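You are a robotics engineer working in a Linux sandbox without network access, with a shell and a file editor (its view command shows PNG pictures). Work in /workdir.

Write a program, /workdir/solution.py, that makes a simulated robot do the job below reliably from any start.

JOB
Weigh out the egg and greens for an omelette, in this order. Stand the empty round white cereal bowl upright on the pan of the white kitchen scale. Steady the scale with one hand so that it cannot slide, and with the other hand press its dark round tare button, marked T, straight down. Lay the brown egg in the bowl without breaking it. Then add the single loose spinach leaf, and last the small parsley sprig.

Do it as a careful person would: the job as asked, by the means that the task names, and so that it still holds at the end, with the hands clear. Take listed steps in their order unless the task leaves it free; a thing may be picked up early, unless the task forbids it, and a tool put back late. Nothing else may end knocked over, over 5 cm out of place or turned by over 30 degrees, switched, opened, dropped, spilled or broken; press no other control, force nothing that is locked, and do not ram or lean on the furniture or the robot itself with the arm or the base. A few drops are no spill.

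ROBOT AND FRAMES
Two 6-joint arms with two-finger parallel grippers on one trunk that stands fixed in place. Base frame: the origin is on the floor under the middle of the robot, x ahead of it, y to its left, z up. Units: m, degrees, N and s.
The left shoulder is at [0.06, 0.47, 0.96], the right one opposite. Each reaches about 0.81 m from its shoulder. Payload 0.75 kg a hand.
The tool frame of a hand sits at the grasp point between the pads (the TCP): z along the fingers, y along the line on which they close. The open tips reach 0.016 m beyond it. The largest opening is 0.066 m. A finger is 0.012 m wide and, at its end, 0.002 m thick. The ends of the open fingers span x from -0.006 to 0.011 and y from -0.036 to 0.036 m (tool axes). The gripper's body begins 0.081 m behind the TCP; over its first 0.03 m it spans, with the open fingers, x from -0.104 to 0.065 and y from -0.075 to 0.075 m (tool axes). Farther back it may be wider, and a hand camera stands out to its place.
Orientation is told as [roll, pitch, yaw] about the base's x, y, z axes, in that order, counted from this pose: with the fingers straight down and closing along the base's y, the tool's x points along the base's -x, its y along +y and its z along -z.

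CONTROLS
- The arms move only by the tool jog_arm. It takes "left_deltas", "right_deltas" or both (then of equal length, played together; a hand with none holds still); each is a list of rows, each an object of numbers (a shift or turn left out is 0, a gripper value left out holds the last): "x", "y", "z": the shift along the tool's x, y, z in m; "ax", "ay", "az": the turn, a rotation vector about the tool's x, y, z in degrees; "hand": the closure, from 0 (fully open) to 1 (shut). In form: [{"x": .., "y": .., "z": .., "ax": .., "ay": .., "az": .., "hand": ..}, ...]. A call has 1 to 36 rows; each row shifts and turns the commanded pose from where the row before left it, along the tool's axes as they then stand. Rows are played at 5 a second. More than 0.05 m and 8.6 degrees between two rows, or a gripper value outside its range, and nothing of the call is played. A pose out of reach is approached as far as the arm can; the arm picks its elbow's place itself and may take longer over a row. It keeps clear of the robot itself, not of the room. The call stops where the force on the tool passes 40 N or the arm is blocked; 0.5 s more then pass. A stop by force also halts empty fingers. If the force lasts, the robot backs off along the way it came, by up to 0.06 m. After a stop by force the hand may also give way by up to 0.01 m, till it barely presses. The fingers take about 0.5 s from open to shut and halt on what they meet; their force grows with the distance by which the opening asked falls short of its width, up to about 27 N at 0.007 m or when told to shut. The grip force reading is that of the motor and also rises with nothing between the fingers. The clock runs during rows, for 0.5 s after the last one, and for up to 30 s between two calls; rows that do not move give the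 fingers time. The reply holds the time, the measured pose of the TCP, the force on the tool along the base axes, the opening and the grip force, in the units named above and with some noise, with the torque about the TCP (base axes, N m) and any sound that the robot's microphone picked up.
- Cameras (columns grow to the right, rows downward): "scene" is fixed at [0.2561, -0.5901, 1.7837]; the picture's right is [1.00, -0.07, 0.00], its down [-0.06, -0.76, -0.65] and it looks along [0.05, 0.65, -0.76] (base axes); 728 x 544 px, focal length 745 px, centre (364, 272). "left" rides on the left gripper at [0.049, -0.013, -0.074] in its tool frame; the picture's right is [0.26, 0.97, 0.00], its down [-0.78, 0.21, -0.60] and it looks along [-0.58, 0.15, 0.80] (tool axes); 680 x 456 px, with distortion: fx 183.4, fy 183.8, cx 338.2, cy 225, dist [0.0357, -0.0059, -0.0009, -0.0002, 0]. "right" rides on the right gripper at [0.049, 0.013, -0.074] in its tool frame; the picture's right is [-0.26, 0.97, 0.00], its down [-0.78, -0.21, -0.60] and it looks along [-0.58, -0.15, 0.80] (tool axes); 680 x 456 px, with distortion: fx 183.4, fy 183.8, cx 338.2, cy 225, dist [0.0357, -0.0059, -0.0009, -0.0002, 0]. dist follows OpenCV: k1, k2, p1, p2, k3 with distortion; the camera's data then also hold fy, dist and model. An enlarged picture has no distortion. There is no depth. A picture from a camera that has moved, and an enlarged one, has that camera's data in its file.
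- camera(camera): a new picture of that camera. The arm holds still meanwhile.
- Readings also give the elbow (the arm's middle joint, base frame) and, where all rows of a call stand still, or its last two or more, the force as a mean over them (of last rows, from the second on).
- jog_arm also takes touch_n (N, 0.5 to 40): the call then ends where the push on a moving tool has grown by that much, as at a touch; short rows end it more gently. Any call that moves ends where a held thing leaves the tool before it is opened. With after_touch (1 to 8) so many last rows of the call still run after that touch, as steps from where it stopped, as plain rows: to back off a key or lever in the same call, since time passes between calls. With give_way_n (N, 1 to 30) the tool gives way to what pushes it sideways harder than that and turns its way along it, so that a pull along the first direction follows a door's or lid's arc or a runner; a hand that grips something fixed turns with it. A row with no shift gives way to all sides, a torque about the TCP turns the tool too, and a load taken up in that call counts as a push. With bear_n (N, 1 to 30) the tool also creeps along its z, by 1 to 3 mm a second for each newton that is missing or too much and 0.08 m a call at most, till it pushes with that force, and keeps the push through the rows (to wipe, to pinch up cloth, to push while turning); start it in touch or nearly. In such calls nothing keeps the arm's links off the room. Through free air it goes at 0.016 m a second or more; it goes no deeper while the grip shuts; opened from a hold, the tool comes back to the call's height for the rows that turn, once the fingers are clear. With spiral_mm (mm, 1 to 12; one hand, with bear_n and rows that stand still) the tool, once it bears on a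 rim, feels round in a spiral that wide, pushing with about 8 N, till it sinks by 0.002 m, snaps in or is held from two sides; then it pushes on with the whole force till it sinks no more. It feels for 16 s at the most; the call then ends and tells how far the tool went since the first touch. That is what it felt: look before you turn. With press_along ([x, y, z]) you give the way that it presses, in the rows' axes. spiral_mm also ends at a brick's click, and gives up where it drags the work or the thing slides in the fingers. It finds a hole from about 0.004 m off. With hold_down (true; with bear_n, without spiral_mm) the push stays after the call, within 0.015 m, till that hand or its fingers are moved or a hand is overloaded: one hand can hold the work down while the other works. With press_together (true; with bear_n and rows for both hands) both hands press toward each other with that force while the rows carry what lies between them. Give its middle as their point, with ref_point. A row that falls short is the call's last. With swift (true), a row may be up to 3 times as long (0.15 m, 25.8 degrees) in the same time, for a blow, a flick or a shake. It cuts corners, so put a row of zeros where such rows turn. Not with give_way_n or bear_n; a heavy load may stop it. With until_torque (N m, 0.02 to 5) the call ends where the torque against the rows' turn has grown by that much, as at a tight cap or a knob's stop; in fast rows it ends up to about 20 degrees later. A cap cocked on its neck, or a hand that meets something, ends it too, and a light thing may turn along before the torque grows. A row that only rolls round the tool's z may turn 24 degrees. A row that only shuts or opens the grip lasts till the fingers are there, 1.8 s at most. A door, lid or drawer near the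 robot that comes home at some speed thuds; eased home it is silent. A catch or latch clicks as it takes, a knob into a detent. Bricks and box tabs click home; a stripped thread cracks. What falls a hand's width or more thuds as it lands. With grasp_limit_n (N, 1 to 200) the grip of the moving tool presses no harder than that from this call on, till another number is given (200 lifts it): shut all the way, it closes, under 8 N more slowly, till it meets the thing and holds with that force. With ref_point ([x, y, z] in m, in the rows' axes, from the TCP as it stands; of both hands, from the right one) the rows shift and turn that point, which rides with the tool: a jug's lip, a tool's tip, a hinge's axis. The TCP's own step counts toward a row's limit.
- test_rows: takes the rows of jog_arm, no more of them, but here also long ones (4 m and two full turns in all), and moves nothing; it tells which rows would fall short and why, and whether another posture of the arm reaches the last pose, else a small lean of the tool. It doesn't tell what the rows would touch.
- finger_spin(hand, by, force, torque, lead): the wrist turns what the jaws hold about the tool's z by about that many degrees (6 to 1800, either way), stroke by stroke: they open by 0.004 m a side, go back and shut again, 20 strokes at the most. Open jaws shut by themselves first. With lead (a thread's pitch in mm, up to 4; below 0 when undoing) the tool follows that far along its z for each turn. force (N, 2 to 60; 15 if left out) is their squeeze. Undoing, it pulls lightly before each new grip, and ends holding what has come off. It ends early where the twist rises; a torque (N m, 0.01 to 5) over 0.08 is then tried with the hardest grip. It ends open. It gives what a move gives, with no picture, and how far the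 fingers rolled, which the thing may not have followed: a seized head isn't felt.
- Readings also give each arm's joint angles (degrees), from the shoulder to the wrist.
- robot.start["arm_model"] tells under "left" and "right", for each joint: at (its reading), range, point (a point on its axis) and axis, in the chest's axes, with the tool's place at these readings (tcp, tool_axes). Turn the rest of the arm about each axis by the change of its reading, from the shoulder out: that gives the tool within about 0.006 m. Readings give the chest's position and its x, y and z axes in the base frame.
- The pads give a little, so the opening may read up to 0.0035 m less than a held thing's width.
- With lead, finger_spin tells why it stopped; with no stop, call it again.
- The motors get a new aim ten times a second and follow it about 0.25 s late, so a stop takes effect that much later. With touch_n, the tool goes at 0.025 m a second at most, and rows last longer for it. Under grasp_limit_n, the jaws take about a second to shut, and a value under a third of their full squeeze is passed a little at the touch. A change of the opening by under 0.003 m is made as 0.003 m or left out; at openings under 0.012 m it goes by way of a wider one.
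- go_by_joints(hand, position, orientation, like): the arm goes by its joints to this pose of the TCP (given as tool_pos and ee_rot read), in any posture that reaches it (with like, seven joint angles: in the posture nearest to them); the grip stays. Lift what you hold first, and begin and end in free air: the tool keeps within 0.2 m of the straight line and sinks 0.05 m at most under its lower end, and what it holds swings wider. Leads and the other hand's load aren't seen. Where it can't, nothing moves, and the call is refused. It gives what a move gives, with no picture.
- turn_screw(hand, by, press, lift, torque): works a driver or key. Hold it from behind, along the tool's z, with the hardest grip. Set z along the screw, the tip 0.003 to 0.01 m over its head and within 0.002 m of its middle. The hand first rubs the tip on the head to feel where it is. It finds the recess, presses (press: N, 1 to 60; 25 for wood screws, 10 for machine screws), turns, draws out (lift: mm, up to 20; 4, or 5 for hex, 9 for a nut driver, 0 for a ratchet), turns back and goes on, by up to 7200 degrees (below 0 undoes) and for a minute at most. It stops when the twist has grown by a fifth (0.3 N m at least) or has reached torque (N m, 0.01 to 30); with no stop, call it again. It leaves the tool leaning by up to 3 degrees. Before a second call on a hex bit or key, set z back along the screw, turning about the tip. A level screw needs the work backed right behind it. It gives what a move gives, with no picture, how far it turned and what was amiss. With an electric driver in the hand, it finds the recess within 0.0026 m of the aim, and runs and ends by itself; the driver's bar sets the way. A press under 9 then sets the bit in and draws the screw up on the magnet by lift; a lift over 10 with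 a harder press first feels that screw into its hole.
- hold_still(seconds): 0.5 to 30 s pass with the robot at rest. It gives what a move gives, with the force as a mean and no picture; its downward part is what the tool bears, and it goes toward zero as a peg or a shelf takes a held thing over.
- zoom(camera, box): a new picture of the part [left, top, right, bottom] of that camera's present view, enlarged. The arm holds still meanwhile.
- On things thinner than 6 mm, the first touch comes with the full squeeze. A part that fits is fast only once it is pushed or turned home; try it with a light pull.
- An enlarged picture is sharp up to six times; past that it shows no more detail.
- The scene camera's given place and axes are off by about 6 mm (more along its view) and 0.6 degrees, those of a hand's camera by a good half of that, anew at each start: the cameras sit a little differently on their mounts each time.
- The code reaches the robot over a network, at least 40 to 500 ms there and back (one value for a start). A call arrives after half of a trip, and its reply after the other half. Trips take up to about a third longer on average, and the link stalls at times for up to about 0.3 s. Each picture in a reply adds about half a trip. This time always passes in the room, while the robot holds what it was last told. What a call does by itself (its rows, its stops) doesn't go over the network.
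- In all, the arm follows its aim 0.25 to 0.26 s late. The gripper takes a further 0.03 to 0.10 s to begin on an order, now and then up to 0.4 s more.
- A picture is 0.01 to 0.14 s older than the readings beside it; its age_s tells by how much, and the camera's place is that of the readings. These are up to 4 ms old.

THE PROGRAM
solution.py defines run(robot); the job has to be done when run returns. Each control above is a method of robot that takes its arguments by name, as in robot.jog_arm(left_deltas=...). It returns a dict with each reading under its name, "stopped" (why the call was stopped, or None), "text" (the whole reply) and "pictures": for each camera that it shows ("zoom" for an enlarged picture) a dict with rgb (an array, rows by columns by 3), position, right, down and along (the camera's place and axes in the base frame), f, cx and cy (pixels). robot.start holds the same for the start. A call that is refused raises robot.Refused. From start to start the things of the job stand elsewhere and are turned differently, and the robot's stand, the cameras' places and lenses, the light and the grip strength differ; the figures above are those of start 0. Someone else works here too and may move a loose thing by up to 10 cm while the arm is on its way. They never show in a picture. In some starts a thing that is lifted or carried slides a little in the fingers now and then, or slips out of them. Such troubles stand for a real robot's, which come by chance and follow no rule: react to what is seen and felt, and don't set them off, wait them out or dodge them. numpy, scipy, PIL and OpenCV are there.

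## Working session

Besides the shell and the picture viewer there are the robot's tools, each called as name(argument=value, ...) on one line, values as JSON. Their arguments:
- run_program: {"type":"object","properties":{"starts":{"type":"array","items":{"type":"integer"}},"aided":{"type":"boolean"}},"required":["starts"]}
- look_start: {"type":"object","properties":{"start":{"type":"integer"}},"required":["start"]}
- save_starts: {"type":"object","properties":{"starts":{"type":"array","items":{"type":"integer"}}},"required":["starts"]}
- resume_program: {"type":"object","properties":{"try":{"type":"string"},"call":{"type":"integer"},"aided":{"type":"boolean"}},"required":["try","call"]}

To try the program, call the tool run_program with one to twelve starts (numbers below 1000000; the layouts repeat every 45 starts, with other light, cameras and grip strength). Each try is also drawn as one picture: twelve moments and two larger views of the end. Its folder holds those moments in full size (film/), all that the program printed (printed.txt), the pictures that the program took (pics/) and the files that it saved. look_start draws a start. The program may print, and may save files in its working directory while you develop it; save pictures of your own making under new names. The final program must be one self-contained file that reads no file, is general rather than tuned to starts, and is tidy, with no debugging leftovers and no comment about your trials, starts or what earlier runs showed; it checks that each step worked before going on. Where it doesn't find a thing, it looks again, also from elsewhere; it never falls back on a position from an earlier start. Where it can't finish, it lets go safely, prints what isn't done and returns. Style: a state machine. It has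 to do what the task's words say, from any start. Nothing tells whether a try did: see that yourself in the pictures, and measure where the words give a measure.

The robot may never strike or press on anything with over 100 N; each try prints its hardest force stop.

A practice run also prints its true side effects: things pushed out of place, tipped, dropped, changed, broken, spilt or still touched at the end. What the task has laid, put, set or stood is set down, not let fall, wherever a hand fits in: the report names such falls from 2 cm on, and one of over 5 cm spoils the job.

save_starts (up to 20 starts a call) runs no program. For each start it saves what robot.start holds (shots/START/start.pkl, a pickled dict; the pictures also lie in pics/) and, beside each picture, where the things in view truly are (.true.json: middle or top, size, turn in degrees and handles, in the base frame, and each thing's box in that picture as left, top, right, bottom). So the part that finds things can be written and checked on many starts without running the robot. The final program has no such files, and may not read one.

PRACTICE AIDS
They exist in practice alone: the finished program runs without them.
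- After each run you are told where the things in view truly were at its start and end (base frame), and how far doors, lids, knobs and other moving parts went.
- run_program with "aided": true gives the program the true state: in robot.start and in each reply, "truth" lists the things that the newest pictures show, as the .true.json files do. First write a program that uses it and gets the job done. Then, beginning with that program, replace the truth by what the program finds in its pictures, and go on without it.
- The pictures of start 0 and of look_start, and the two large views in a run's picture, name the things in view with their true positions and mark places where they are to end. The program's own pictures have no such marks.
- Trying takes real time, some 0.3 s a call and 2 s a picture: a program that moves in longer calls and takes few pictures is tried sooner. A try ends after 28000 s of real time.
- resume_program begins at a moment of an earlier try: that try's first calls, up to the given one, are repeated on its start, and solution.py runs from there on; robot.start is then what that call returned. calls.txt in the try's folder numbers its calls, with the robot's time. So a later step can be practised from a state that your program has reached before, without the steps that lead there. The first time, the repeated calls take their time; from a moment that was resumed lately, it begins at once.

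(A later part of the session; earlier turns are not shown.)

```bash
cd /workdir && cat src/20_arm.py
```

```text
# ---------------------------------------------------------------- kinematics

@dataclass
class Pose:
    point: np.ndarray
    axes: np.ndarray

    def shifted(self, vector):
        return Pose(self.point + vector, self.axes)

    def carry(self, local):
        return self.point + np.asarray(local) @ self.axes.T

    def local(self, points):
        return (np.asarray(points) - self.point) @ self.axes

    def toward(self, other, share):
        return Pose(self.point + share * (other.point - self.point),
                    self.axes @ turn(share * turn_of(self.axes.T @ other.axes)))

    def gap(self, other):
        return norm(other.point - self.point), norm(turn_of(self.axes.T @ other.axes))


def read_pose(reply, side):
    turned = Rotation.from_euler("xyz", reply[f"{side}_ee_rot"], degrees=True).as_matrix()
    return Pose(np.array(reply[f"{side}_tool_pos"]), turned @ FINGERS_DOWN)


def arm_points(side, joints):
    """Elbow, wrist and the tool's pose."""
    waist = rot_z(joints[0])
    elbow = SHOULDERS[side] + waist @ rot_y(joints[SHOULDER]) @ UPPER_ARM
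    forearm = waist @ rot_y(joints[SHOULDER] + joints[ELBOW])
    wrist = elbow + FOREARM * forearm[:, 2]
    axes = forearm @ rot_z(joints[3]) @ rot_y(joints[PITCH]) @ rot_z(joints[5])
    return elbow, wrist, Pose(wrist + HAND * axes[:, 2], axes)


def forward(side, joints):
    return arm_points(side, joints)[2]


def inverse(side, pose):
    """Joints with the elbow up; a pose out of reach gives the stretched arm."""
    wrist = pose.point - HAND * pose.axes[:, 2] - SHOULDERS[side]
    upper, kink = norm(UPPER_ARM), np.arctan2(UPPER_ARM[0], UPPER_ARM[2])
    bend = np.arccos(np.clip((wrist @ wrist - upper ** 2 - FOREARM ** 2) / (2 * upper * FOREARM), -1, 1))
    waist = bearing(wrist)
    shoulder = (np.arctan2(norm(wrist[:2]), wrist[2]) - kink
                - np.arctan2(FOREARM * np.sin(bend), upper + FOREARM * np.cos(bend)))
    rest = (rot_z(waist) @ rot_y(shoulder + bend + kink)).T @ pose.axes
    return np.array([waist, shoulder, bend + kink, np.arctan2(rest[1, 2], rest[0, 2]),
                     np.arccos(np.clip(rest[2, 2], -1, 1)), np.arctan2(rest[2, 1], -rest[2, 0])])


def tool_axes(facing, lean=0.0, lean_toward=None):
    """Fingers down with the camera looking toward the bearing facing, then their tips swung out by lean."""
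    toward = facing if lean_toward is None else lean_toward
    return rot_z(toward) @ rot_y(-lean) @ rot_z(facing - toward) @ FINGERS_DOWN


def rows_between(start, goal):
    """Rows for jog_arm that take the command from one pose to the other."""
    distance, angle = start.gap(goal)
    count = int(max(distance / 0.048, angle / np.radians(8.4))) + 1
    poses = [start.toward(goal, share) for share in np.linspace(0, 1, count + 1)]
    steps = [np.r_[a.local(b.point), np.degrees(turn_of(a.axes.T @ b.axes))] for a, b in zip(poses, poses[1:])]
    return [dict(zip(("x", "y", "z", "ax", "ay", "az"), map(float, step))) for step in steps]


# ---------------------------------------------------------------- an arm

class Arm:
    """Moves one arm in true coordinates: corrects its readings and takes up its joints' friction.

    Things are approached and left by the shoulder alone. At the counter's height that is a
    vertical move, and no other joint has to turn round on the way.
    """

    # How far a command must lead each joint to move it.
    DRAG = np.radians([0.15, 1.0, 0.35, 0.2, 0.25, 0.2])
    JOINT_LOW = np.radians([-150, -85, 25, -150, 15, -168])
    JOINT_HIGH = np.radians([150, 66, 160, 150, 123, 168])
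    # With a straighter elbow, the friction of shoulder and elbow together reads like a collision.
    STRETCHED = np.radians(49)

    def __init__(self, robot, side):
        self.robot, self.side, self.shoulder = robot, side, SHOULDERS[side]
        self.mount, self.clicks = None, 0
        self.forget()
        self.drag, self.lead = self.DRAG.copy(), np.zeros(6)
        self.take(robot.start)
        self.home = inverse(side, Pose(self.shoulder + [0.26, 0.0, 0.19], FINGERS_DOWN))

    def take(self, reply):
        self.read = read_pose(reply, self.side)
        self.joints = inverse(self.side, self.read)
        self.opening = reply[f"{self.side}_opening"]
        self.clicks += "click" in str(reply.get("heard", ""))

    @property
    def pose(self):
        return self.pose_at(self.joints)

    def pose_at(self, joints):
        return forward(self.side, joints + self.offsets).shifted(self.shift)

    def joints_for(self, pose):
        return inverse(self.side, pose.shifted(-self.shift)) - self.offsets

    def reaches(self, pose):
        joints = self.joints_for(pose)
        return bool(np.all((joints > self.JOINT_LOW) & (joints < self.JOINT_HIGH)))

    def outward(self, xy):
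        return bearing(xy[:2] - self.shoulder[:2])

    def distance(self, xy):
        return norm(np.asarray(xy)[..., :2] - self.shoulder[:2])

    def raised(self, joints, height):
        return joints - np.eye(6)[SHOULDER] * height / self.distance(self.pose_at(joints).point)

    def over(self, pose, height):
        return self.raised(self.joints_for(pose), height)

    def folded(self, joints):
        """Joint positions that lead from these to an unstretched arm, by the shoulder and then by the elbow."""
        bend = self.STRETCHED - joints[ELBOW]
        if bend < np.radians(1):
            return [joints]
        corner = joints - bend / 2 * (np.eye(6)[SHOULDER] - np.eye(6)[PITCH])
        return [joints, np.minimum(corner, self.JOINT_HIGH), corner + bend * (np.eye(6)[ELBOW] - np.eye(6)[PITCH])]

    def viewpoint(self, target, distance, lean=0.0, swerve=0.0):
        """Joints with which the camera sees the target from the distance, as steeply as the arm can."""
        toward = self.outward(target) + swerve
        sight = CAMERA + distance * rot_y(np.radians(-7))[:, 2]
        for lean in np.arange(lean, np.radians(62), np.radians(3)):
            axes = tool_axes(toward, lean)
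            joints = self.joints_for(Pose(target - axes @ sight, axes))
            if joints[ELBOW] > self.STRETCHED and joints[PITCH] < self.JOINT_HIGH[PITCH]:
                break
        return self.folded(joints)[-1]

    # ---- moving

    def jog(self, rows, **options):
        for first in range(0, len(rows), 36):
            reply = self.robot.jog_arm(**{f"{self.side}_deltas": rows[first:first + 36]}, **options)
            self.take(reply)
            trace("  jog", self.side, reply["time"], len(rows), self.pose.point, "L %.3f" % norm(arm_points(self.side, self.joints)[1] - self.shoulder), "F %.0f" % norm(reply[self.side + "_wrist_force"]), reply[self.side + "_wrist_force"][2], "o", self.opening, reply.get("heard") or "", "STOP " + reply["stopped"][:230] if reply["stopped"] else "", dev_note(self, reply))
            if reply["stopped"]:
                self.lead = np.zeros(6)
                raise Setback(f"the {self.side} arm was " + reply["stopped"].split(";")[0])

    def follow(self, path, opening=None):
        """Go through the joint positions, one for each row, with the command leading them as needed."""
        joints, rows, before = self.joints, [], np.clip(self.lead / self.drag, -1, 1)
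        command = forward(self.side, joints + self.lead)
        for target in np.clip(path, self.JOINT_LOW, self.JOINT_HIGH):
            self.lead = np.clip(self.lead + 4 * (target - joints), -self.drag, self.drag)
            if target[ELBOW] < self.STRETCHED:
                pair = [SHOULDER, ELBOW]
                self.lead[pair] *= np.abs(target - joints)[pair] > 1e-4
            joints, goal = target, forward(self.side, target + self.lead)
            rows += rows_between(command, goal)
            command = goal
        if opening is not None:
            rows[-min(3, len(rows)) if opening > self.opening else 0]["hand"] = closure(opening)
        self.jog(rows)
        if np.max(np.abs(joints - self.joints)) > np.radians(6):
            raise Setback(f"the {self.side} arm did not get where it was sent")
        # What a joint falls short by after it has turned round tells its drag.
        after = self.lead / self.drag
        lesson = (np.abs(after - before) > 1.9) * after * (joints - self.joints)
        self.drag = np.clip(self.drag + 0.3 * lesson, 0.5 * self.DRAG, 1.8 * self.DRAG)
        self.lead = after * self.drag
        trace("     miss", np.degrees(joints - self.joints).round(2), "drag", np.degrees(self.drag).round(2), after.round(1))

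    def paced(self, corners, step):
        """Joint positions for the rows of a way through the corners that begins and ends gently."""
        poses = [self.pose_at(joints) for joints in corners]
        gaps = np.array([a.gap(b) for a, b in zip(poses, poses[1:])])
        rows = np.r_[0.0, np.cumsum(np.max(gaps / [step, np.radians(250 * step)], 1) + 1e-9)]
        shares = np.linspace(0, 1, int(rows[-1]) + 3)[1:]
        shares += 0.4 * (shares ** 2 * (3 - 2 * shares) - shares)
        return list(np.array([np.interp(shares * rows[-1], rows, joint) for joint in np.transpose(corners)]).T)

    def glide(self, joints, step=0.015, opening=None):
        self.follow(self.paced([self.joints, joints], step), opening)

    def rise(self, height, step=0.012):
        end = self.pose.point[2] + height
        for _ in range(3):
            self.glide(self.raised(self.joints, end - self.pose.point[2]), step)
            if end - self.pose.point[2] < max(0.2 * height, 0.005):
                break

    def descend(self, pose, heights):
        """Come down toward the pose through the heights over it, as long as nothing is in the way."""
        for height in heights:
            self.glide(self.over(pose, height), 0.008)
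            if self.pose.point[2] > pose.point[2] + height + 0.009:
                raise Setback("something is in the fingers' way")

    def nudge(self, height):
        """Shift the command by the shoulder alone, however far that takes it from the hand."""
        command = self.joints + self.lead
        goal = self.raised(command, height)
        self.jog(rows_between(forward(self.side, command), forward(self.side, goal)))
        self.lead = goal - self.joints

    @property
    def push(self):
        """How far the command lies under the hand, beyond what friction takes up."""
        return (self.lead - self.drag)[SHOULDER] * self.distance(self.pose.point)

    def lower(self, end, push, stride=0.004):
        """Feel down to the height end; tell whether something holds the hand up against the push."""
        while self.push < push:
            left = self.pose.point[2] - self.push - end
            if left < 0.0005:
                return False
            self.nudge(-min(stride, left))
        return True

    def set_opening(self, opening):
        self.jog([{"hand": closure(opening)}, {}])

    def grip(self, force):
        self.jog([{"hand": 1.0}, {}], grasp_limit_n=force)
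        self.settle()

    def settle(self):
        """Wait for the fingers to come to rest."""
        for _ in range(5):
            opening = self.opening
            self.jog([{}])
            if opening - self.opening < 0.0005:
                break

    def scrape_shut(self, force):
        """Shut fingers whose tips rest on something, easing off them until they slide and at last lift."""
        height, sliding = self.pose.point[2], False
        self.nudge(self.push + 0.6 * self.drag[SHOULDER] * self.distance(self.pose.point))
        self.jog([{"hand": 1.0}], grasp_limit_n=force)
        for _ in range(30):
            opening = self.opening
            if sliding:
                self.jog([{}])
            elif self.pose.point[2] < height + 0.0005:
                self.nudge(0.002)
            else:
                break
            sliding = opening - self.opening > 0.0005

    # ---- seeing

    def raw_view(self, points):
        """A picture by the hand's camera, enlarged to the points if they are in view."""
        lens, first = View(self.robot.start["pictures"][self.side]), read_pose(self.robot.start, self.side)
        lens.position = self.read.carry(first.local(lens.position))
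        lens.axes = lens.axes @ first.axes @ self.read.axes.T
        box = self.corrected(lens).box(points)
        if box is None:
            return View(self.robot.camera(camera=self.side)["pictures"][self.side])
        return View(self.robot.zoom(camera=self.side, box=box)["pictures"]["zoom"])

    def corrected(self, view):
        pose = self.pose
        view.position = pose.carry(self.read.local(view.position) + (0.0 if self.mount is None else self.mount))
        view.axes = view.axes @ self.read.axes @ pose.axes.T
        return view

    def look(self, xy, reach, z=SCALE_TOP):
        view = self.corrected(self.raw_view(at(xy[:2] + reach * heading(degrees(0, 330, 30)), z)))
        trace("  look", self.side, dev_keep(view))
        return view

    # ---- calibration

    def forget(self):
        self.offsets, self.shift, self.sightings = np.zeros(6), np.zeros(3), []

    def measure_mount(self):
        """Find where the camera sits from how it sees the open fingertips."""
        around_tips = self.pose.carry([[x, y, TIP] for x in (-0.02, 0.03) for y in (-0.06, 0.06)])
        self.mount = find_mount(self.raw_view(around_tips), self.read.point, self.read.axes, self.opening)
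        trace("mount", self.side, self.mount)
        if self.mount is not None:
            self.forget()

    def calibrate(self, scale, bowl):
        """Learn the joints' offsets from one more look at the scale."""
        view = self.look(scale.xy, 0.16 if self.sightings else 0.19)
        seen, covariance, score = sight_scale(view, scale, bowl)
        trace("sight", self.side, score, (seen[:3] - np.r_[scale.xy, SCALE_TOP]) * 1000, np.degrees(seen[3:]))
        if score < 0.5:
            return
        pose = self.pose
        floor = np.diag([0.001] * 3 + [np.radians(0.25)] * 3) ** 2
        sightings = self.sightings + [(self.joints, pose.local(seen[:3]), pose.axes.T @ turn(seen[3:]),
                                       at(scale.xy, SCALE_TOP), np.linalg.inv(np.linalg.cholesky(covariance + floor)))]
        working = inverse(self.side, Pose(self.shoulder + [0.45, 0.0, 0.0], FINGERS_DOWN))

        def residuals(values):
            offsets, shift = values[:6], at(values[6:], 0.0)
            # However far the joints are off, the fingertips mostly are so by millimetres only.
            drift = forward(self.side, working + offsets).point - forward(self.side, working).point
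            misses = [offsets / np.radians(4), shift[:2] / 0.012, drift / 0.012]
            for joints, point, axes, middle, weight in sightings:
                hand = forward(self.side, joints + offsets).shifted(shift)
                misses.append(weight @ np.r_[hand.carry(point) - middle, turn_of(hand.axes @ axes)])
            return np.concatenate(misses)

        result = least_squares(residuals, np.r_[self.offsets, self.shift[:2]], x_scale=0.01)
        trace("calibrate", self.side, 2 * result.cost, np.degrees(result.x[:6]).round(1), result.x[6:] * 1000)
        if 2 * result.cost < 30 + 15 * len(sightings):
            self.offsets, self.shift, self.sightings = result.x[:6], at(result.x[6:], 0.0), sightings
```

```bash
cd /workdir && cat src/30_plan.py
```

```text
# ---------------------------------------------------------------- room for the hand

# Rail, motor, camera and wrist of the gripper, in tool axes.
GRIPPER_BOXES = (((-0.030, -0.075, -0.101), (0.030, 0.075, -0.073)),
                 ((-0.115, -0.027, -0.134), (-0.050, 0.027, -0.083)),
                 ((0.038, -0.030, -0.094), (0.065, 0.030, -0.069)),
                 ((-0.030, -0.030, -0.230), (0.030, 0.030, -0.110)))
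ROOMY = 0.012
RELAY_COST = 6.0
WORST_COST = 40.0


def box_surface(low, high, spacing):
    ticks = [np.linspace(a, b, int(np.ceil((b - a) / spacing)) + 1) for a, b in zip(low, high)]
    points = np.stack(np.meshgrid(*ticks), -1).reshape(-1, len(low))
    return points[np.any((points == low) | (points == high), 1)]


@lru_cache(maxsize=None)
def gripper_surface(opening_mm, spacing=0.007):
    """Points on the gripper, in tool axes."""
    parts = [box_surface(low, high, 1.3 * spacing) for low, high in GRIPPER_BOXES]
    for back in np.arange(0.0, 0.086, 0.7 * spacing):
        middle = np.interp(back, [0.0, 0.06], [TIP_MIDDLE, 0.0])
        half = np.interp(back, [0.0, 0.03, 0.06], [TIP_HALF_WIDTH, 0.016, 0.028])
        thick = np.interp(back, [0.0, 0.02, 0.046, 0.06], [0.003, 0.011, 0.022, 0.026])
        section = box_surface((middle - half, 0.0), (middle + half, thick), spacing) + [0.0, opening_mm / 2000]
        parts += [at(section * [1, side], TIP - back) for side in (-1, 1)]
    return np.vstack(parts)


@lru_cache(maxsize=None)
def wall_distances():
    """Distance from the bowl's wall for each millimetre of radius and height."""
    wall = np.vstack([np.linspace(a, b, 12) for a, b in zip(BOWL_WALL, BOWL_WALL[1:])])
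    grid = np.stack(np.meshgrid(*[np.arange(140) * 0.001] * 2, indexing="ij"), -1)
    return norm(grid[:, :, None] - wall).min(-1) - WALL_HALF


def bowl_balls(foot):
    spokes = heading(degrees(0, 345, 15))
    return np.vstack([np.c_[foot + at(radius * spokes, z), np.full(len(spokes), 0.005)] for radius, z in BOWL_WALL[1:]])


def arm_balls(arm, pose, opening=0.0):
    """Balls that cover an arm's gripper and forearm at the pose, with room to spare."""
    elbow, wrist, _ = arm_points(arm.side, arm.joints_for(pose))
    hand = pose.carry(gripper_surface(round(1000 * opening), 0.022))
    return np.vstack([np.c_[hand, np.full(len(hand), 0.02)], np.c_[np.linspace(wrist, elbow, 8), np.full(8, 0.06)]])


def in_hand(pose, balls):
    return np.c_[pose.local(balls[:, :3]), balls[:, 3]]


def lowest_tip(axes, opening=0.0):
    """The point of the fingertips, in tool axes, that first meets a level surface."""
    corners = np.array([[TIP_MIDDLE + x * TIP_HALF_WIDTH, y * (opening / 2 + 0.002), TIP] for x in (-1, 1) for y in (-1, 1)])
    heights = corners @ axes[2]
    return np.average(corners, 0, np.exp((heights.min() - heights) / 0.0007))


@dataclass
class Room:
    """What stands on the counter.

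    The fingertips may touch whatever is no higher than floor. The bowl counts as larger by berth.
    """
    scale: Scale
    bowl: np.ndarray
    balls: np.ndarray
    floor: float = COUNTER
    berth: float = 0.0

    def also(self, balls):
        return replace(self, balls=np.vstack([self.balls, balls]))

    def distance(self, points, tips=False):
        beyond = np.concatenate([np.abs(self.scale.local(points)) - SCALE_HALF, points[..., 2:] - SCALE_TOP], -1)
        scale = norm(np.maximum(beyond, 0)) + np.minimum(beyond.max(-1), 0)
        distance = np.minimum(points[..., 2] - COUNTER + tips, scale + tips * (self.floor >= SCALE_TOP))
        if self.bowl is not None:
            offset = points - self.bowl
            radius, height = (np.clip(np.rint(1000 * v), 0, 139).astype(int) for v in (norm(offset[..., :2]), offset[..., 2]))
            distance = np.minimum(distance, wall_distances()[radius, height] - self.berth)
        if len(self.balls):
            flat = points.reshape(-1, 3)
            gaps = (cdist(flat, self.balls[:, :3]) - self.balls[:, 3]).min(1)
            distance = np.minimum(distance, gaps.reshape(distance.shape))
        return distance

    def gap(self, balls, tips=False):
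        return np.min(self.distance(balls[..., :3], tips) - balls[..., 3], -1)

    def clearance(self, pose, opening, touching=True):
        local = gripper_surface(round(1000 * opening), 0.007 if touching else 0.012)
        points = pose.carry(local)
        top = max(SCALE_TOP + BOWL_HEIGHT, np.max(self.balls[:, 2] + self.balls[:, 3], initial=0.0))
        near = points[:, 2] < top + 0.04
        return np.min(self.distance(points[near], touching & (local[near, 2] > TIP - 0.025)), initial=0.04)

    def crowding(self, pose, opening):
        """The cost of coming down to the pose so near to other things."""
        least = ROOMY
        for height in (0.0, 0.02, 0.045):
            least = min(least, self.clearance(pose.shifted(height * UP), opening))
            if least < 0.001:
                return np.inf
        return ((ROOMY - least) / 0.005) ** 2


# ---------------------------------------------------------------- choosing poses

@dataclass
class Choice:
    """A pose for an arm, the opening with which it goes there, and what speaks against it."""
    cost: float
    arm: Arm = None
    pose: Pose = None
    opening: float = 0.0
    detail: object = None

    def __bool__(self):
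        return bool(self.cost < WORST_COST)


def cheapest(choices):
    return min(choices, key=lambda choice: choice.cost, default=Choice(np.inf))


def strain(arm, points, axes):
    """The cost of stretching the arm to the poses."""
    stretch = norm(points - HAND * axes[..., 2] - arm.shoulder - arm.shift)
    return np.where(stretch < 0.605, (np.maximum(stretch - 0.56, 0) / 0.02) ** 2.5, np.inf)


def choose(arm, room, points, axes, costs, openings, further=None):
    """The cheapest pose that the arm reaches with room for its hand; its detail is its index."""
    costs = costs + strain(arm, points, axes)
    openings = np.broadcast_to(openings, costs.shape)
    best = Choice(WORST_COST)
    for k in np.argsort(costs):
        if costs[k] >= best.cost - 0.05:
            break
        pose = Pose(points[k], axes[k])
        if not arm.reaches(pose):
            continue
        cost = costs[k] + room.crowding(pose, openings[k])
        if further and cost < best.cost:
            cost += further(k, pose)
        if cost < best.cost:
            best = Choice(cost, arm, pose, float(openings[k]), k)
    return best


def stances(outward, spins, leans, swerves=(0.0,)):
    """Tool axes that lean about the bearing outward and are spun about the fingers; and their three angles."""
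    angles = np.array([(spin, lean, swerve) for spin, lean, swerve in product(spins, leans, swerves) if lean or not swerve])
    return np.array([tool_axes(outward + swerve + spin, lean, outward + swerve) for spin, lean, swerve in angles]), *angles.T


def plan_touch(arm, room, points, costs, lean_scale, grain):
    """A pose in which the shut fingertips come down on one of the points on the scale; its detail is that one's index."""
    axes, spins, leans, swerves = stances(arm.outward(points[0]), degrees(-120, 120, 30 * grain),
                                          degrees(0, 56, 4 * grain), degrees(-60, 60, 15 * grain))
    tips = np.array([a @ lowest_tip(a) for a in axes])
    costs = np.add.outer(costs, (leans / lean_scale) ** 2 + 0.15 * spins ** 2 + 0.3 * swerves ** 2)
    best = choose(arm, replace(room, floor=SCALE_TOP, berth=0.004), (points[:, None] - tips).reshape(-1, 3),
                  np.tile(axes, (len(points), 1, 1)), costs.ravel(), 0.0)
    return replace(best, detail=best.detail // len(axes)) if best else best


# Places on the scale's casing, off its pan, for the steadying hand; and what speaks against each.
STEADY_PLACES = np.array([[0.090, -0.064], [0.072, -0.068], [-0.102, 0.052], [-0.102, -0.052], [-0.102, 0.0]])
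STEADY_COSTS = np.array([0.0, 0.3, 3.0, 3.0, 3.5])


def plan_press(arm, room):
    return plan_touch(arm, room, at(room.scale.place(BUTTON), BUTTON_TOP)[None], np.zeros(1), np.radians(16), 1)


def plan_tare(arms, room, steady_costs):
    """The pressing arm's pose, with the steadying arm's as its detail."""
    places = at(room.scale.place(STEADY_PLACES), SCALE_TOP)
    plans = []
    for presser, holder in (arms, arms[::-1]):
        press = plan_press(presser, room)
        if press.cost < cheapest(plans).cost and press:
            beside = room.also(arm_balls(presser, press.pose))
            steady = plan_touch(holder, beside, places, steady_costs, np.radians(35), 2)
            plans.append(replace(press, cost=press.cost + steady.cost, detail=steady))
    return cheapest(plans)


def plan_food_grasp(arm, room, food, seen, bias=0.0):
    """A grasp across the food; its detail is the width that the fingers should find."""
    options = []
    tilts = [tilt for tilt in degrees(-24, 24, 8) if food.tilt_cost * tilt ** 2 < 5]
    for swing, place in product(degrees(-90, 80, 10), food.grips):
        along, across = heading(seen.angle + swing), heading(seen.angle + swing + np.pi / 2)
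        offsets = seen.outline - seen.xy
        strip = offsets[np.abs(offsets @ along - place) < 0.009] @ across
        cost = food.turn_cost * swing ** 2 + (place / 0.025) ** 2
        if len(strip) < 20 or np.ptp(strip) > 0.058 or cost > 8:
            continue
        width = np.ptp(strip)
        grip = at(seen.xy + place * along + (strip.min() + strip.max()) / 2 * across, seen.floor + food.middle)
        cost += (max(width - 0.043, 0) / 0.008) ** 2 + (max(0.026 - width, 0) / 0.005) ** 2
        for facing in (seen.angle + swing, seen.angle + swing + np.pi):
            spin = wrap(facing - arm.outward(seen.xy))
            for lean, tilt in product(degrees(-45, 45, 7.5), tilts):
                axes = rot_z(facing) @ rot_x(tilt + bias) @ rot_y(-lean) @ FINGERS_DOWN
                if food is SPINACH:
                    # Only the lowest part of the fingertips gets hold of the leaf's edge.
                    point = at(grip, seen.floor) - axes @ lowest_tip(axes)
                else:
                    point = grip - axes @ [TIP_MIDDLE, 0.0, TIP - food.bite]
                opening = min(width + 0.022, FULL_OPENING)
                tip_drop = TIP * axes[2, 2] + TIP_MIDDLE * axes[2, 0] - TIP_HALF_WIDTH * abs(axes[2, 0]) - opening / 2 * abs(axes[2, 1])
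                point[2] = max(point[2], seen.floor + 0.001 - tip_drop)
                options.append((point, axes, cost + 4 * lean ** 2 + food.tilt_cost * tilt ** 2 + 0.05 * spin ** 4, opening, width))
    if not options:
        return Choice(np.inf)
    points, axes, costs, openings, widths = map(np.array, zip(*options))
    best = choose(arm, replace(room, floor=seen.floor), points, axes, costs, openings)
    return replace(best, detail=widths[best.detail]) if best else best


RIM_GRIP = np.array([0.0693, 0.053])
RIM_LEAN = np.radians(16)
RIM_SAG = np.radians(6)
RIM_OPENING = 0.042


def rim_pose(arm, foot, inward, lean):
    """Fingers astride the bowl's wall, at the place from which its middle lies toward the bearing inward."""
    sideways = -np.pi / 2 if arm.side == "left" else np.pi / 2
    axes = tool_axes(inward + sideways, lean, inward)
    return Pose(foot + at(-RIM_GRIP[0] * heading(inward), RIM_GRIP[1]) - TIP_MIDDLE * axes[:, 0], axes)


def plan_rim(arm, room, feet, costs, lean, further=None):
    """A hold on the rim of the bowl standing at one of the feet; its detail is that foot."""
    swerves = degrees(-60, 60, 15)
    poses = [rim_pose(arm, foot, arm.outward(foot) + swerve, lean) for foot in feet for swerve in swerves]
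    best = choose(arm, replace(room, bowl=None), np.array([pose.point for pose in poses]),
                  np.array([pose.axes for pose in poses]), np.add.outer(costs, swerves ** 2).ravel(), RIM_OPENING,
                  further and (lambda k, _: further(k // len(swerves))))
    return replace(best, detail=feet[best.detail // len(swerves)]) if best else best


def plan_release(arm, room, food, load, opening):
    """Where in the bowl to let go of the food, whose balls load gives in tool axes: as low as it goes."""
    outward = arm.outward(room.bowl)
    axes, spins, leans, _ = stances(outward, degrees(-150, 150, 30), degrees(0, 54, 6))
    offsets = rings(0.010, 0.020) if food is EGG else rings(0.010, 0.020, 0.030)
    middle = np.average(load[:, :3], 0, load[:, 3] ** 2)
    middles = np.repeat(room.bowl + at(offsets, BOWL_HEIGHT + 0.05), len(axes), 0)
    axes = np.tile(axes, (len(offsets), 1, 1))
    costs = np.tile(2 * leans ** 2 + 0.1 * spins ** 2, len(offsets))
    near = np.isfinite(strain(arm, at(middles, room.bowl[2] + 0.02) - axes @ middle, axes))
    middles, axes, costs = middles[near], axes[near], costs[near]
    if not len(costs):
        return Choice(np.inf)
    spread = np.einsum("nij,bj->nbi", axes, load[:, :3] - middle)
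    inside = replace(room, balls=room.balls[norm(room.balls[:, :2] - room.bowl[:2]) < RIM_RADIUS])
    for _ in range(10):
        middles[:, 2] -= np.maximum((inside.distance(middles[:, None] + spread) - load[:, 3]).min(1), 0)
    if food is EGG:
        # To one side, where it leaves room for the greens.
        aside = room.bowl[:2] + 0.018 * heading(outward + (np.pi / 2 if arm.side == "right" else -np.pi / 2))
        costs = costs + (norm(middles[:, :2] - aside) / 0.02) ** 2
    lifts = np.array([0.0, 0.003] if food is EGG else [0.0, 0.005, 0.010, 0.016])
    middles = (middles + lifts[:, None, None] * UP).reshape(-1, 3)
    axes, costs = np.tile(axes, (len(lifts), 1, 1)), np.add.outer(300 * lifts, costs).ravel()
    height = np.maximum(middles[:, 2] - room.bowl[2] - BOWL_FLOOR - food.middle, 0)
    return choose(arm, room, middles - axes @ middle, axes, costs + (height / (0.005 if food is EGG else 0.011)) ** 2, opening)


def reach_cost(arm, bowl):
    """Roughly what it costs the arm to lay something in the bowl."""
    return (max(arm.distance(bowl) - 0.565, 0) / 0.03) ** 2


def plan_bowl_on_pan(arm, arms, room, foods):
    """The bowl on the pan, as near its middle as reaching it, the button and its inside allows."""
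    offsets = rings(0.011, 0.022, 0.033, count=12)
    feet = at(room.scale.place(PAN) + offsets, SCALE_TOP)
    costs = (norm(offsets) / 0.012) ** 2 + 12 * (norm(offsets) > 0.025)
    for k, foot in enumerate(feet):
        handed_on = RELAY_COST + min(reach_cost(other, foot) for other in arms)
        for seen in foods:
            direct = min((reach_cost(other, foot) + (max(other.distance(seen.xy) - 0.57, 0) / 0.04) ** 2 for other in arms))
            costs[k] += 0.6 * min(direct, handed_on)

    @lru_cache(maxsize=None)
    def pressing(k):
        return min(min(plan_press(other, replace(room, bowl=feet[k])).cost for other in arms), 20)

    return plan_rim(arm, room, feet, costs - costs.min(), RIM_LEAN + RIM_SAG, pressing)


def spots_within(hull, margin):
    grid = np.stack(np.meshgrid(np.arange(*WORK_AREA[:, 0], 0.015), np.arange(-0.25, 0.25, 0.015)), -1).reshape(-1, 2)
    return grid[np.all(grid @ hull.equations[:, :2].T + hull.equations[:, 2] < -margin, 1)]


def plan_bowl_relay(giver, taker, room, hull):
    """A place on the counter or the scale from which the other arm can take the bowl on."""
    spots = spots_within(hull, FOOT_RADIUS)
    on_scale = np.all(np.abs(room.scale.local(spots) - PAN) < PAN_HALF - FOOT_RADIUS + 0.006, 1)
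    feet, costs = [], []
    for foot in at(spots, np.where(on_scale, SCALE_TOP, COUNTER))[taker.distance(spots) < 0.69]:
        gap = replace(room, bowl=None, floor=foot[2]).gap(bowl_balls(foot), True)
        if gap > 0.004:
            feet.append(foot)
            costs.append((max(0.02 - gap, 0) / 0.008) ** 2 + (max(taker.distance(foot) - 0.64, 0) / 0.02) ** 2)
    return plan_rim(giver, room, np.array(feet), np.array(costs), RIM_LEAN + RIM_SAG) if feet else Choice(np.inf)


def plan_food_relay(grasp, taker, room, food, seen, hull):
    """A place on the counter from which the other arm can take the food on; its detail is the food lying there."""
    options = []
    for xy, angle in product(spots_within(hull, 0.015), degrees(-150, 180, 30)):
        far = max(taker.distance(xy) - 0.55, 0)
        if far < 0.13 and grasp.arm.distance(xy) < 0.7:
            askew = np.sin(seen.angle + angle - taker.outward(xy)) ** 2
            cost = (far / 0.06) ** 2 + 15 * far * askew * food.turn_cost + 0.1 * angle ** 2
            point = at(xy, COUNTER) + rot_z(angle) @ (grasp.pose.point - at(seen.xy, seen.floor))
            options.append((point, rot_z(angle) @ grasp.pose.axes, cost, np.r_[xy, angle]))
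    if not options:
        return Choice(np.inf)
    points, axes, costs, places = map(np.array, zip(*options))

    def laid(k):
        return seen.moved(places[k, :2], places[k, 2], COUNTER)

    def hemmed_in(k, _):
        gap = room.gap(laid(k).balls, True)
        return (max(0.03 - gap, 0) / 0.012) ** 2 if gap > 0.005 else np.inf

    best = choose(grasp.arm, room, points, axes, costs, grasp.opening, hemmed_in)
    if not best:
        return best
    taken = plan_food_grasp(taker, room, food, laid(best.detail))
    return replace(best, cost=best.cost + 0.5 * taken.cost, detail=laid(best.detail))


# ---------------------------------------------------------------- ways through the air

def travel(arm, end, room, load=None, opening=None, step=0.028):
    """Take the arm to the joint position end, rising over whatever is in the way of its hand or its load."""
    leaving, arriving = arm.folded(arm.joints), arm.folded(end)[::-1]
    if norm(end - arm.joints) < np.radians(6):
        leaving, arriving = [arm.joints], [end]
    way = np.linspace(leaving[-1], arriving[0], 17)
    heights = np.array([arm.pose_at(joints).point[2] for joints in way])
    lifts = np.maximum(np.linspace(heights[0], heights[-1], len(way)) - heights, 0)
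    width = max(arm.opening, opening or 0.0)

    def free(joints):
        pose = arm.pose_at(joints)
        return (room.clearance(pose, width, False) > 0.024
                and (load is None or room.gap(np.c_[pose.carry(load[:, :3]), load[:, 3]]) > 0.02))

    for k, joints in enumerate(way):
        while lifts[k] < 0.16 and not free(arm.raised(joints, lifts[k])):
            lifts[k] += 0.01
    lifts = ndimage.uniform_filter1d(ndimage.maximum_filter1d(lifts, 5), 3)
    middle = [way[0]] + [arm.raised(joints, lift) for joints, lift in zip(way, lifts)] + [way[-1]]
    legs = list(zip(leaving, leaving[1:])) + [middle] + list(zip(arriving, arriving[1:]))
    arm.follow([joints for leg in legs for joints in arm.paced(leg, step)], opening)
```

```bash
cd /workdir && sed -n 1,270p src/40_job.py
```

```text
# ---------------------------------------------------------------- the job

class State(Enum):
    SURVEY = auto()
    CALIBRATE = auto()
    NEXT = auto()
    LOOK = auto()
    PICK = auto()
    PLACE = auto()
    TARE = auto()
    RECOVER = auto()
    LEAVE = auto()
    END = auto()


BOWL, TARE = "bowl", "tare"
STEPS = {BOWL: "standing the bowl on the scale", TARE: "taring the scale", EGG: "laying the egg in the bowl",
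         SPINACH: "adding the spinach leaf", PARSLEY: "adding the parsley sprig"}
HOVER = 0.075
MOST_TRIES = 8
ZERO_TEXT_LENGTH = 0.033
# How far a hand's command goes on past what it touches: the soft joints make about 1 N of each millimetre.
STEADY_PUSH = 0.009
BUTTON_PUSH = 0.022


@dataclass
class Hold:
    grasp: Choice
    load: np.ndarray    # the held thing as balls in tool axes

    def middle(self, pose):
        return pose.carry(np.average(self.load[:, :3], 0, self.load[:, 3] ** 2))


class Job:
    def __init__(self, robot):
        self.robot = robot
        self.arms = Arm(robot, "left"), Arm(robot, "right")
        self.scale = self.bowl = self.hull = None
        self.foods = {}
        self.done, self.step = set(), BOWL
        self.tries = dict.fromkeys(STEPS, 0)
        self.active, self.hold = None, None
        self.steady_costs = STEADY_COSTS.copy()

    def run(self):
        handlers = {State.SURVEY: self.survey, State.CALIBRATE: self.calibrate, State.NEXT: self.next_step,
                    State.LOOK: self.look, State.PICK: self.pick, State.PLACE: self.place, State.TARE: self.tare,
                    State.RECOVER: self.recover, State.LEAVE: self.leave}
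        state = State.SURVEY
        while state is not State.END:
            trace("=====", state.name, dev_watch(getattr(self.step, "name", "cereal bowl")))
            try:
                state = handlers[state]()
            except (Setback, self.robot.Refused) as setback:
                print(f"While {STEPS[self.step]}: {setback}.")
                trace("SETBACK", setback)
                self.tries[self.step] += 1
                state = State.RECOVER if self.tries[self.step] < MOST_TRIES else State.LEAVE
        missing = [text for step, text in STEPS.items() if step not in self.done]
        print("Not done: " + "; ".join(missing) + "." if missing else "All done.")

    # ---- what is known

    def other(self, arm):
        return self.arms[arm is self.arms[0]]

    def calibrated(self):
        return all(len(arm.sightings) >= 2 for arm in self.arms)

    def room(self, without=None):
        balls = [seen.balls for food, seen in self.foods.items() if food is not without]
        return Room(self.scale, None if without == BOWL else self.bowl, np.vstack(balls + [np.zeros((0, 4))]))

    def floor_at(self, xy):
        return SCALE_TOP if np.all(np.abs(self.scale.local(xy)) < SCALE_HALF) else COUNTER

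    def bowl_on_pan(self):
        return self.bowl is not None and norm(self.scale.local(self.bowl) - PAN) < 0.038

    def in_bowl(self, food):
        return food in self.foods and self.foods[food].floor not in (COUNTER, SCALE_TOP)

    def spot_scale(self, view, area):
        """Tell whether the view shows the scale; note its place if that differs by more than the view may err."""
        found = find_scale(view, area, self.bowl)
        trace("scale", found)
        if not found or found[1] < 0.4:
            return False
        error = 0.006 if norm(view.position - self.robot.start["pictures"]["scene"]["position"]) < 0.01 else 0.022
        if self.scale is None or norm(found[0].place(BUTTON) - self.scale.place(BUTTON)) > error:
            self.scale = found[0]
        return True

    def spot_bowl(self, view, area):
        """Note the bowl's place if the view shows it; tell whether it does."""
        finds = [(find_bowl(view, area, floor), floor) for floor in (COUNTER, SCALE_TOP)]
        finds = [(found[1], at(found[0], floor)) for found, floor in finds if found and self.floor_at(found[0]) == floor]
        strength, foot = max(finds, key=lambda find: find[0], default=(0.0, None))
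        trace("bowl", finds)
        if strength > 0.35:
            self.bowl = foot
        return strength > 0.35

    def spot_food(self, view, food, area):
        """Note the food's place if the view shows it; tell whether it does."""
        step = max(0.0007, np.max(area[1] - area[0]) / 900)
        seen = find_food(view, food, area, COUNTER, step)
        if seen:
            point = at(seen.xy, COUNTER + food.middle)
            floor = self.floor_at(view.slide(point, SCALE_TOP + food.middle))
            if self.bowl is not None and norm(view.slide(point, self.bowl[2] + BOWL_HEIGHT)[:2] - self.bowl[:2]) < RIM_RADIUS:
                floor = self.bowl[2] + BOWL_FLOOR + (0.0 if food is EGG else 0.008)
            if floor != COUNTER:
                seen = find_food(view, food, around(view.slide(point, floor + food.middle), 0.07), floor, 0.0007)
        trace("food", food.name, seen and (seen.xy, round(np.degrees(seen.angle)), round(seen.length, 3), round(seen.width, 3), seen.whole, seen.floor))
        if seen:
            self.foods[food] = seen
        return seen is not None

    def spot(self, view, thing, area):
        return self.spot_bowl(view, area) if thing == BOWL else self.spot_food(view, thing, area)

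    def where(self, thing):
        if thing == BOWL:
            return None if self.bowl is None else self.bowl + 0.05 * UP
        return at(self.foods[thing].xy, self.foods[thing].floor) if thing in self.foods else None

    def glance(self, area):
        """The scene camera's view of the area, wherever the arms are."""
        lens = View(self.robot.start["pictures"]["scene"])
        box = lens.box(at(list(product(*area.T)), SCALE_TOP))
        view = View(self.robot.zoom(camera="scene", box=box)["pictures"]["zoom"])
        trace("  look scene", dev_keep(view))
        return view

    def scene_view(self, area=WORK_AREA):
        self.send_home(*self.arms)
        return self.glance(area)

    def scale_moved(self, arm):
        """Whether the scene camera, or else the hand's, shows that the scale has been moved; if so, note where to."""
        scale, area = self.scale, around(self.scale.place(BUTTON), 0.13)
        if not self.spot_scale(self.glance(around(scale.xy, 0.24)), area):
            self.spot_scale(arm.look(scale.xy, 0.24), area)
        return self.scale is not scale

    # ---- moving

    def move(self, arm, joints, opening=None):
        if self.scale is None:
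            arm.glide(joints, 0.028)
        elif self.hold and self.hold.grasp.arm is arm:
            travel(arm, joints, self.room(self.step), self.hold.load, step=0.018)
        else:
            travel(arm, joints, self.room(), opening=opening)

    def send_home(self, *arms):
        for arm in arms:
            if norm(arm.joints - arm.home) > np.radians(8):
                self.move(arm, arm.home)

    def bring(self, arm, joints, opening=None):
        """Take the arm, with what it holds, to the joint position while the other one keeps away."""
        self.send_home(self.other(arm))
        self.active = arm
        self.move(arm, joints, opening)

    def view_from_above(self, arm, target, distance, reach, **stance):
        self.bring(arm, arm.viewpoint(target, distance, **stance), FULL_OPENING)
        return arm.look(target, reach, target[2])

    def nearest(self, xy):
        return min(self.arms, key=lambda arm: arm.distance(xy) - 0.08 * (arm is self.active))

    # ---- states

    def survey(self):
        """Find the scale, and with it whatever else is in view."""
        scale = self.scale
        views = chain([View(self.robot.start["pictures"]["scene"])], self.wide_views()) if scale is None else [self.scene_view()]
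        for view in views:
            if self.spot_scale(view, WORK_AREA):
                break
        if self.scale is None:
            self.tries[BOWL] += 2
            raise Setback("the scale is not in sight")
        if scale is not None and self.scale is not scale:
            for arm in self.arms:
                arm.forget()
            raise Setback("the scale has been moved")
        for thing in (BOWL, *FOODS):
            self.spot(view, thing, WORK_AREA)
        # The counter is convex, so it holds everything between the things that lie on it.
        places = [self.where(thing) for thing in (BOWL, *FOODS)]
        self.hull = ConvexHull([point[:2] for point in [*self.scale.corners(), *places] if point is not None])
        return State.NEXT if self.calibrated() else State.CALIBRATE

    def calibrate(self):
        """Let each hand look at the scale until two looks agree on how its readings are off."""
        looks = ((0.36, 24, 0), (0.27, 0, 0), (0.31, 10, 20), (0.31, 10, -20), (0.40, 15, 0), (0.42, 24, 15))
        for arm in self.arms[::-1]:
            for distance, lean, swerve in looks:
                if len(arm.sightings) >= 2:
                    break
                if arm.mount is None and not arm.sightings:
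                    arm.measure_mount()
                target = at(self.scale.place(0.35 * BUTTON), SCALE_TOP)
                self.bring(arm, arm.viewpoint(target, distance, np.radians(lean), np.radians(swerve)), FULL_OPENING)
                if arm.mount is None:
                    arm.measure_mount()
                arm.calibrate(self.scale, self.bowl)
            if len(arm.sightings) < 2:
                arm.forget()
                raise Setback(f"the {arm.side} hand did not see the scale where it was expected")
        return State.SURVEY

    def next_step(self):
        if not self.bowl_on_pan():
            self.done.discard(BOWL)
        for self.step in STEPS:
            if self.step not in self.done:
                return State.TARE if self.step == TARE else State.LOOK
        return State.LEAVE

    def wide_views(self):
        yield self.scene_view()
        for arm, y in product(self.arms, (0.0, 0.25)):
            yield self.view_from_above(arm, np.array([0.44, np.sign(arm.shoulder[1]) * y, COUNTER]), 0.38, 0.3)

    def views_of(self, thing):
        """Views that may show the thing and the areas to search in them, the likeliest first."""
        place = self.where(thing)
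        if place is not None:
            arm = self.nearest(place)
            yield self.view_from_above(arm, place, 0.23, 0.15), around(place, 0.13)
            yield self.view_from_above(arm, place, 0.34, 0.24), around(place, 0.22)
        for view in self.wide_views():
            yield view, WORK_AREA

    def look(self):
        """Find the thing of the present step, and see whether it is where it belongs."""
        thing = self.step
        for view, area in self.views_of(thing):
            if self.bowl_on_pan():
                self.spot_scale(view, around(self.scale.place(BUTTON), 0.10))
                if thing != BOWL and np.all(view.shows(self.bowl, 40)):
                    self.spot_bowl(view, around(self.bowl, 0.03))
            if self.spot(view, thing, area):
                break
        else:
            self.tries[thing] += 2
            raise Setback("it is not in sight")
        if not (self.bowl_on_pan() if thing == BOWL else self.in_bowl(thing)):
            return State.PICK
        if thing is SPINACH:
            self.spot_food(view, EGG, around(self.bowl, 0.13))
        self.done.add(thing)
        return State.NEXT

    def plan_grasp(self, arm):
        if self.step == BOWL:
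            return plan_rim(arm, self.room(), self.bowl[None], np.zeros(1), RIM_LEAN)
        # A grip that has failed is tried again with the hand tipped a little to either side.
        bias = np.radians(2.5) * (0, 0, 1, -1)[self.tries[self.step] % 4]
        return plan_food_grasp(arm, self.room(self.step), self.step, self.foods[self.step], bias)

    def load_of(self, grasp):
        if self.step == BOWL:
```

```bash
cd /workdir && sed -n 270,510p src/40_job.py
```

```text
        if self.step == BOWL:
            level = rim_pose(grasp.arm, np.zeros(3), 0.0, RIM_LEAN + RIM_SAG)
            return in_hand(level, bowl_balls(np.zeros(3)))
        return in_hand(grasp.pose, self.foods[self.step].balls)

    def plan_delivery(self, grasp):
        """Where the arm sets down what it takes with the grasp: at its goal, or for the other arm."""
        thing, giver, taker, room = self.step, grasp.arm, self.other(grasp.arm), self.room(self.step)

        def to_goal(arm):
            if thing == BOWL:
                return plan_bowl_on_pan(arm, self.arms, room, self.foods.values())
            return plan_release(arm, room, thing, self.load_of(grasp), min(grasp.detail + 0.010, FULL_OPENING))

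        direct = to_goal(giver)
        if direct.cost < RELAY_COST:
            return direct
        onward = to_goal(taker).cost + RELAY_COST
        if onward >= min(direct.cost, WORST_COST):
            return direct
        if thing == BOWL:
            relay = plan_bowl_relay(giver, taker, room, self.hull)
        else:
            relay = plan_food_relay(grasp, taker, room, thing, self.foods[thing], self.hull)
        return cheapest([direct, replace(relay, cost=relay.cost + onward)])

    def pick(self):
        """Take the thing with the arm that has the easier way, looking again from just above it."""
        thing = self.step
        grasps = [grasp for grasp in map(self.plan_grasp, self.arms) if grasp]
        grasp = cheapest([replace(grasp, cost=grasp.cost + self.plan_delivery(grasp).cost) for grasp in grasps])
        trace("grasp", dev_say(grasp))
        if not grasp:
            raise Setback("no arm reaches both it and its place")
        arm = grasp.arm
        for _ in range(4):
            self.bring(arm, arm.over(grasp.pose, HOVER), FULL_OPENING)
            place, before = self.where(thing), self.foods.get(thing)
            if not self.spot(arm.look(place, 0.14 if thing == BOWL else 0.09, place[2]), thing, around(place, 0.09)):
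                raise Setback("it is no longer where it was")
            seen = self.foods.get(thing)
            if seen and norm(seen.xy - before.xy) < 0.008 and len(before.balls) > len(seen.balls):
                # From close by a finger may hide the stalk.
                self.foods[thing] = replace(seen, balls=before.moved(seen.xy, 0.0, seen.floor).balls)
            hovered, grasp = grasp, self.plan_grasp(arm)
            trace("grasp", dev_say(grasp))
            if not grasp:
                raise Setback("there is no room for the hand")
            if norm(self.where(thing) - place) < 0.015 and hovered.pose.gap(grasp.pose)[1] < 0.4 and (not seen or seen.whole):
                break
        self.close_on(grasp)
        return State.PLACE

    def close_on(self, grasp):
        thing, arm = self.step, grasp.arm
        arm.glide(arm.over(grasp.pose, 0.045), opening=grasp.opening)
        arm.descend(grasp.pose, (0.032, 0.021, 0.010))
        if thing is SPINACH:
            # The leaf is so flat that the fingertips must slide over what it lies on.
            if not arm.lower(grasp.pose.point[2] - 0.025, 0.006):
                raise Setback("the fingertips found nothing under the leaf")
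            trace("at grasp", (arm.pose.point - grasp.pose.point) * 1000)
            arm.scrape_shut(thing.squeeze)
        else:
            arm.descend(grasp.pose, (0.0,))
            trace("at grasp", (arm.pose.point - grasp.pose.point) * 1000)
            arm.grip(FULL_SQUEEZE if thing == BOWL else thing.squeeze)
        low, high = (0.003, 0.02) if thing == BOWL else (grasp.detail - 0.02, grasp.opening - 0.005)
        if not low < arm.opening < high:
            raise Setback("the fingers did not get hold of it")
        if thing != BOWL:
            grasp = replace(grasp, detail=arm.opening)
        self.hold = Hold(grasp, self.load_of(grasp))
        arm.rise(0.035, 0.008)

    def holding(self):
        return self.hold is not None and self.hold.grasp.arm.opening > 0.002

    def check_hold(self):
        if not self.holding():
            raise Setback("it slipped from the fingers")

    def bowl_moved(self, arm):
        """Look at the bowl from above it; note its place and tell whether that has changed much."""
        bowl, area = self.bowl, around(self.bowl, 0.11)
        if not (self.spot_bowl(arm.look(bowl, 0.16, bowl[2] + BOWL_HEIGHT), area)
                or self.spot_bowl(self.glance(around(bowl, 0.24)), area)):
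            raise Setback("the bowl is not in sight")
        return norm(self.bowl - bowl) > 0.012

    def place(self):
        """Carry the held thing to its place, look at that place once more and set the thing down."""
        thing, arm = self.step, self.hold.grasp.arm
        if thing == BOWL:
            self.scale_moved(arm)
        for _ in range(3):
            self.check_hold()
            goal, bowl = self.plan_delivery(self.hold.grasp), self.bowl
            trace("goal", dev_say(goal))
            if not goal:
                raise Setback("its place is out of reach")
            into_bowl = thing != BOWL and not isinstance(goal.detail, Sighting)
            self.bring(arm, arm.over(goal.pose, 0.085 if into_bowl else 0.035))
            if not (self.bowl_moved(arm) if into_bowl else self.scale_moved(arm)):
                break
            if into_bowl:
                self.scale_moved(arm)
        else:
            raise Setback("its place does not stay put")
        self.check_hold()
        # The parsley is let go just over the leaf, which may stand on edge.
        spare = 0.010 * (into_bowl and thing is PARSLEY)
        self.set_down(goal.pose.shifted(self.bowl - bowl + spare * UP), goal.opening)
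        if thing == BOWL:
            self.bowl = goal.detail
        elif into_bowl:
            self.foods[thing] = self.foods[thing].moved(self.hold.middle(arm.pose)[:2], 0.0, self.bowl[2] + BOWL_FLOOR)
        else:
            self.foods[thing] = goal.detail
        self.hold = None
        self.tries[thing] += 1
        arm.rise(0.09 if into_bowl else HOVER)
        return State.LOOK if self.tries[thing] <= MOST_TRIES else State.LEAVE

    def set_down(self, pose, opening):
        arm = self.hold.grasp.arm
        arm.glide(arm.over(pose, 0.022), 0.012)
        arm.glide(arm.over(pose, 0.010), 0.008)
        beyond = {BOWL: 0.02, EGG: 0.012}.get(self.step, 0.0)
        arm.lower(pose.point[2] - beyond, 0.005)
        trace("landed", arm.push, (arm.pose.point - pose.point) * 1000)
        arm.set_opening(opening)

    def tare(self):
        """Hold the scale down by its casing with one hand and press the button with the other."""
        press = plan_tare(self.arms, self.room(), self.steady_costs)
        trace("tare", dev_say(press), press and dev_say(press.detail))
        if not press:
            raise Setback("the hands do not reach the button and the casing together")
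        steady, presser, holder = press.detail, press.arm, press.detail.arm
        # Should this fail, another place on the casing is tried next.
        self.steady_costs[steady.detail] += 2.0
        self.steady(steady)
        clicked = self.press(press, self.room().also(arm_balls(holder, holder.pose)))
        holder.rise(0.09)
        travel(presser, presser.home, self.room().also(arm_balls(holder, holder.pose)))
        if not clicked:
            raise Setback("the button did not click")
        lengths = (text_length(view, self.scale) for view in self.display_views())
        if next(filter(None, lengths), 0.0) > ZERO_TEXT_LENGTH:
            raise Setback("the scale does not show zero")
        self.done.add(TARE)
        return State.NEXT

    def steady(self, touch):
        arm, height = touch.arm, touch.pose.point[2]
        self.bring(arm, arm.over(touch.pose, 0.05), 0.0)
        if self.scale_moved(arm):
            self.done.discard(BOWL)
            raise Setback("the scale has been moved")
        arm.descend(touch.pose, (0.025, 0.010))
        met = arm.lower(height - 0.025, STEADY_PUSH)
        trace("steady", (arm.pose.point - touch.pose.point) * 1000)
        if not (met and -0.011 < arm.pose.point[2] - height < 0.009):
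            raise Setback("the steadying hand did not come to rest on the scale")

    def press(self, touch, room):
        """Press the button home and let it go; tell whether it clicked."""
        arm, pose, expected = touch.arm, touch.pose, self.scale.place(BUTTON)
        travel(arm, arm.over(pose, 0.06), room, opening=FULL_OPENING / 2)
        button = find_button(arm.look(expected, 0.06), self.scale)
        trace("button", None if button is None else (button - expected) * 1000)
        if button is not None:
            pose = pose.shifted(at(button - expected, 0.0))
        clicks = arm.clicks
        arm.glide(arm.over(pose, 0.04), opening=0.0)
        arm.descend(pose, (0.022, 0.008))
        while arm.clicks == clicks and arm.push < BUTTON_PUSH and arm.pose.point[2] > pose.point[2] - 0.014:
            arm.nudge(-0.003)
        arm.nudge(-0.004)
        arm.lower(pose.point[2] - 0.02, STEADY_PUSH)
        trace("pressed", arm.clicks > clicks, arm.push, (arm.pose.point - pose.point) * 1000)
        arm.rise(0.08)
        return arm.clicks > clicks

    def display_views(self):
        """Views in which the bowl does not hide the scale's display."""
        corners = at(self.scale.place(DISPLAY + DISPLAY_HALF * list(product((-1, 1), repeat=2))), SCALE_TOP)
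        middle = corners.mean(0)
        if not np.any(behind_bowl(View(self.robot.start["pictures"]["scene"]).position, corners, self.bowl)):
            yield self.scene_view(around(middle, 0.06))
        for arm in sorted(self.arms, key=lambda arm: arm.distance(middle)):
            for distance, swerve in product((0.24, 0.32), degrees(-40, 40, 20)[[2, 1, 3, 0, 4]]):
                joints = arm.viewpoint(middle, distance, swerve=swerve)
                if not np.any(behind_bowl(arm.pose_at(joints).carry(CAMERA), corners, self.bowl)):
                    yield self.view_from_above(arm, middle, distance, 0.07, swerve=swerve)
                    break

    def recover(self):
        """Get the hands free after a setback, and go on from what is then the case."""
        if self.hold:
            self.hold.grasp.arm.settle()
        if self.holding():
            self.hold.grasp.arm.rise(0.02)
            return State.PLACE
        self.free_hands()
        return State.NEXT if self.calibrated() else State.SURVEY

    def free_hands(self):
        if self.hold:
            # What has slipped from the fingers is looked for under them first.
            arm, xy = self.hold.grasp.arm, self.hold.middle(self.hold.grasp.arm.pose)[:2]
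            if self.step == BOWL:
                self.bowl = at(xy, self.floor_at(xy))
            else:
                self.foods[self.step] = self.foods[self.step].moved(xy, 0.0, self.floor_at(xy))
            self.hold = None
            arm.set_opening(min(arm.opening + 0.02, FULL_OPENING))
        for arm in self.arms:
            if arm.pose.point[2] < 1.0:
                arm.rise(1.01 - arm.pose.point[2])
        if self.step == TARE:
            for arm in self.arms:
                travel(arm, arm.home, self.room().also(arm_balls(self.other(arm), self.other(arm).pose)))

    def leave(self):
        """Put back what is still held and take the hands away."""
        try:
            if self.holding():
                grasp = self.hold.grasp
                self.bring(grasp.arm, grasp.arm.over(grasp.pose, 0.035))
                self.set_down(grasp.pose, grasp.opening)
            self.free_hands()
            self.send_home(*self.arms)
        except (Setback, self.robot.Refused) as setback:
            print(f"While taking the hands away: {setback}.")
        return State.END


def run(robot):
    Job(robot).run()
```

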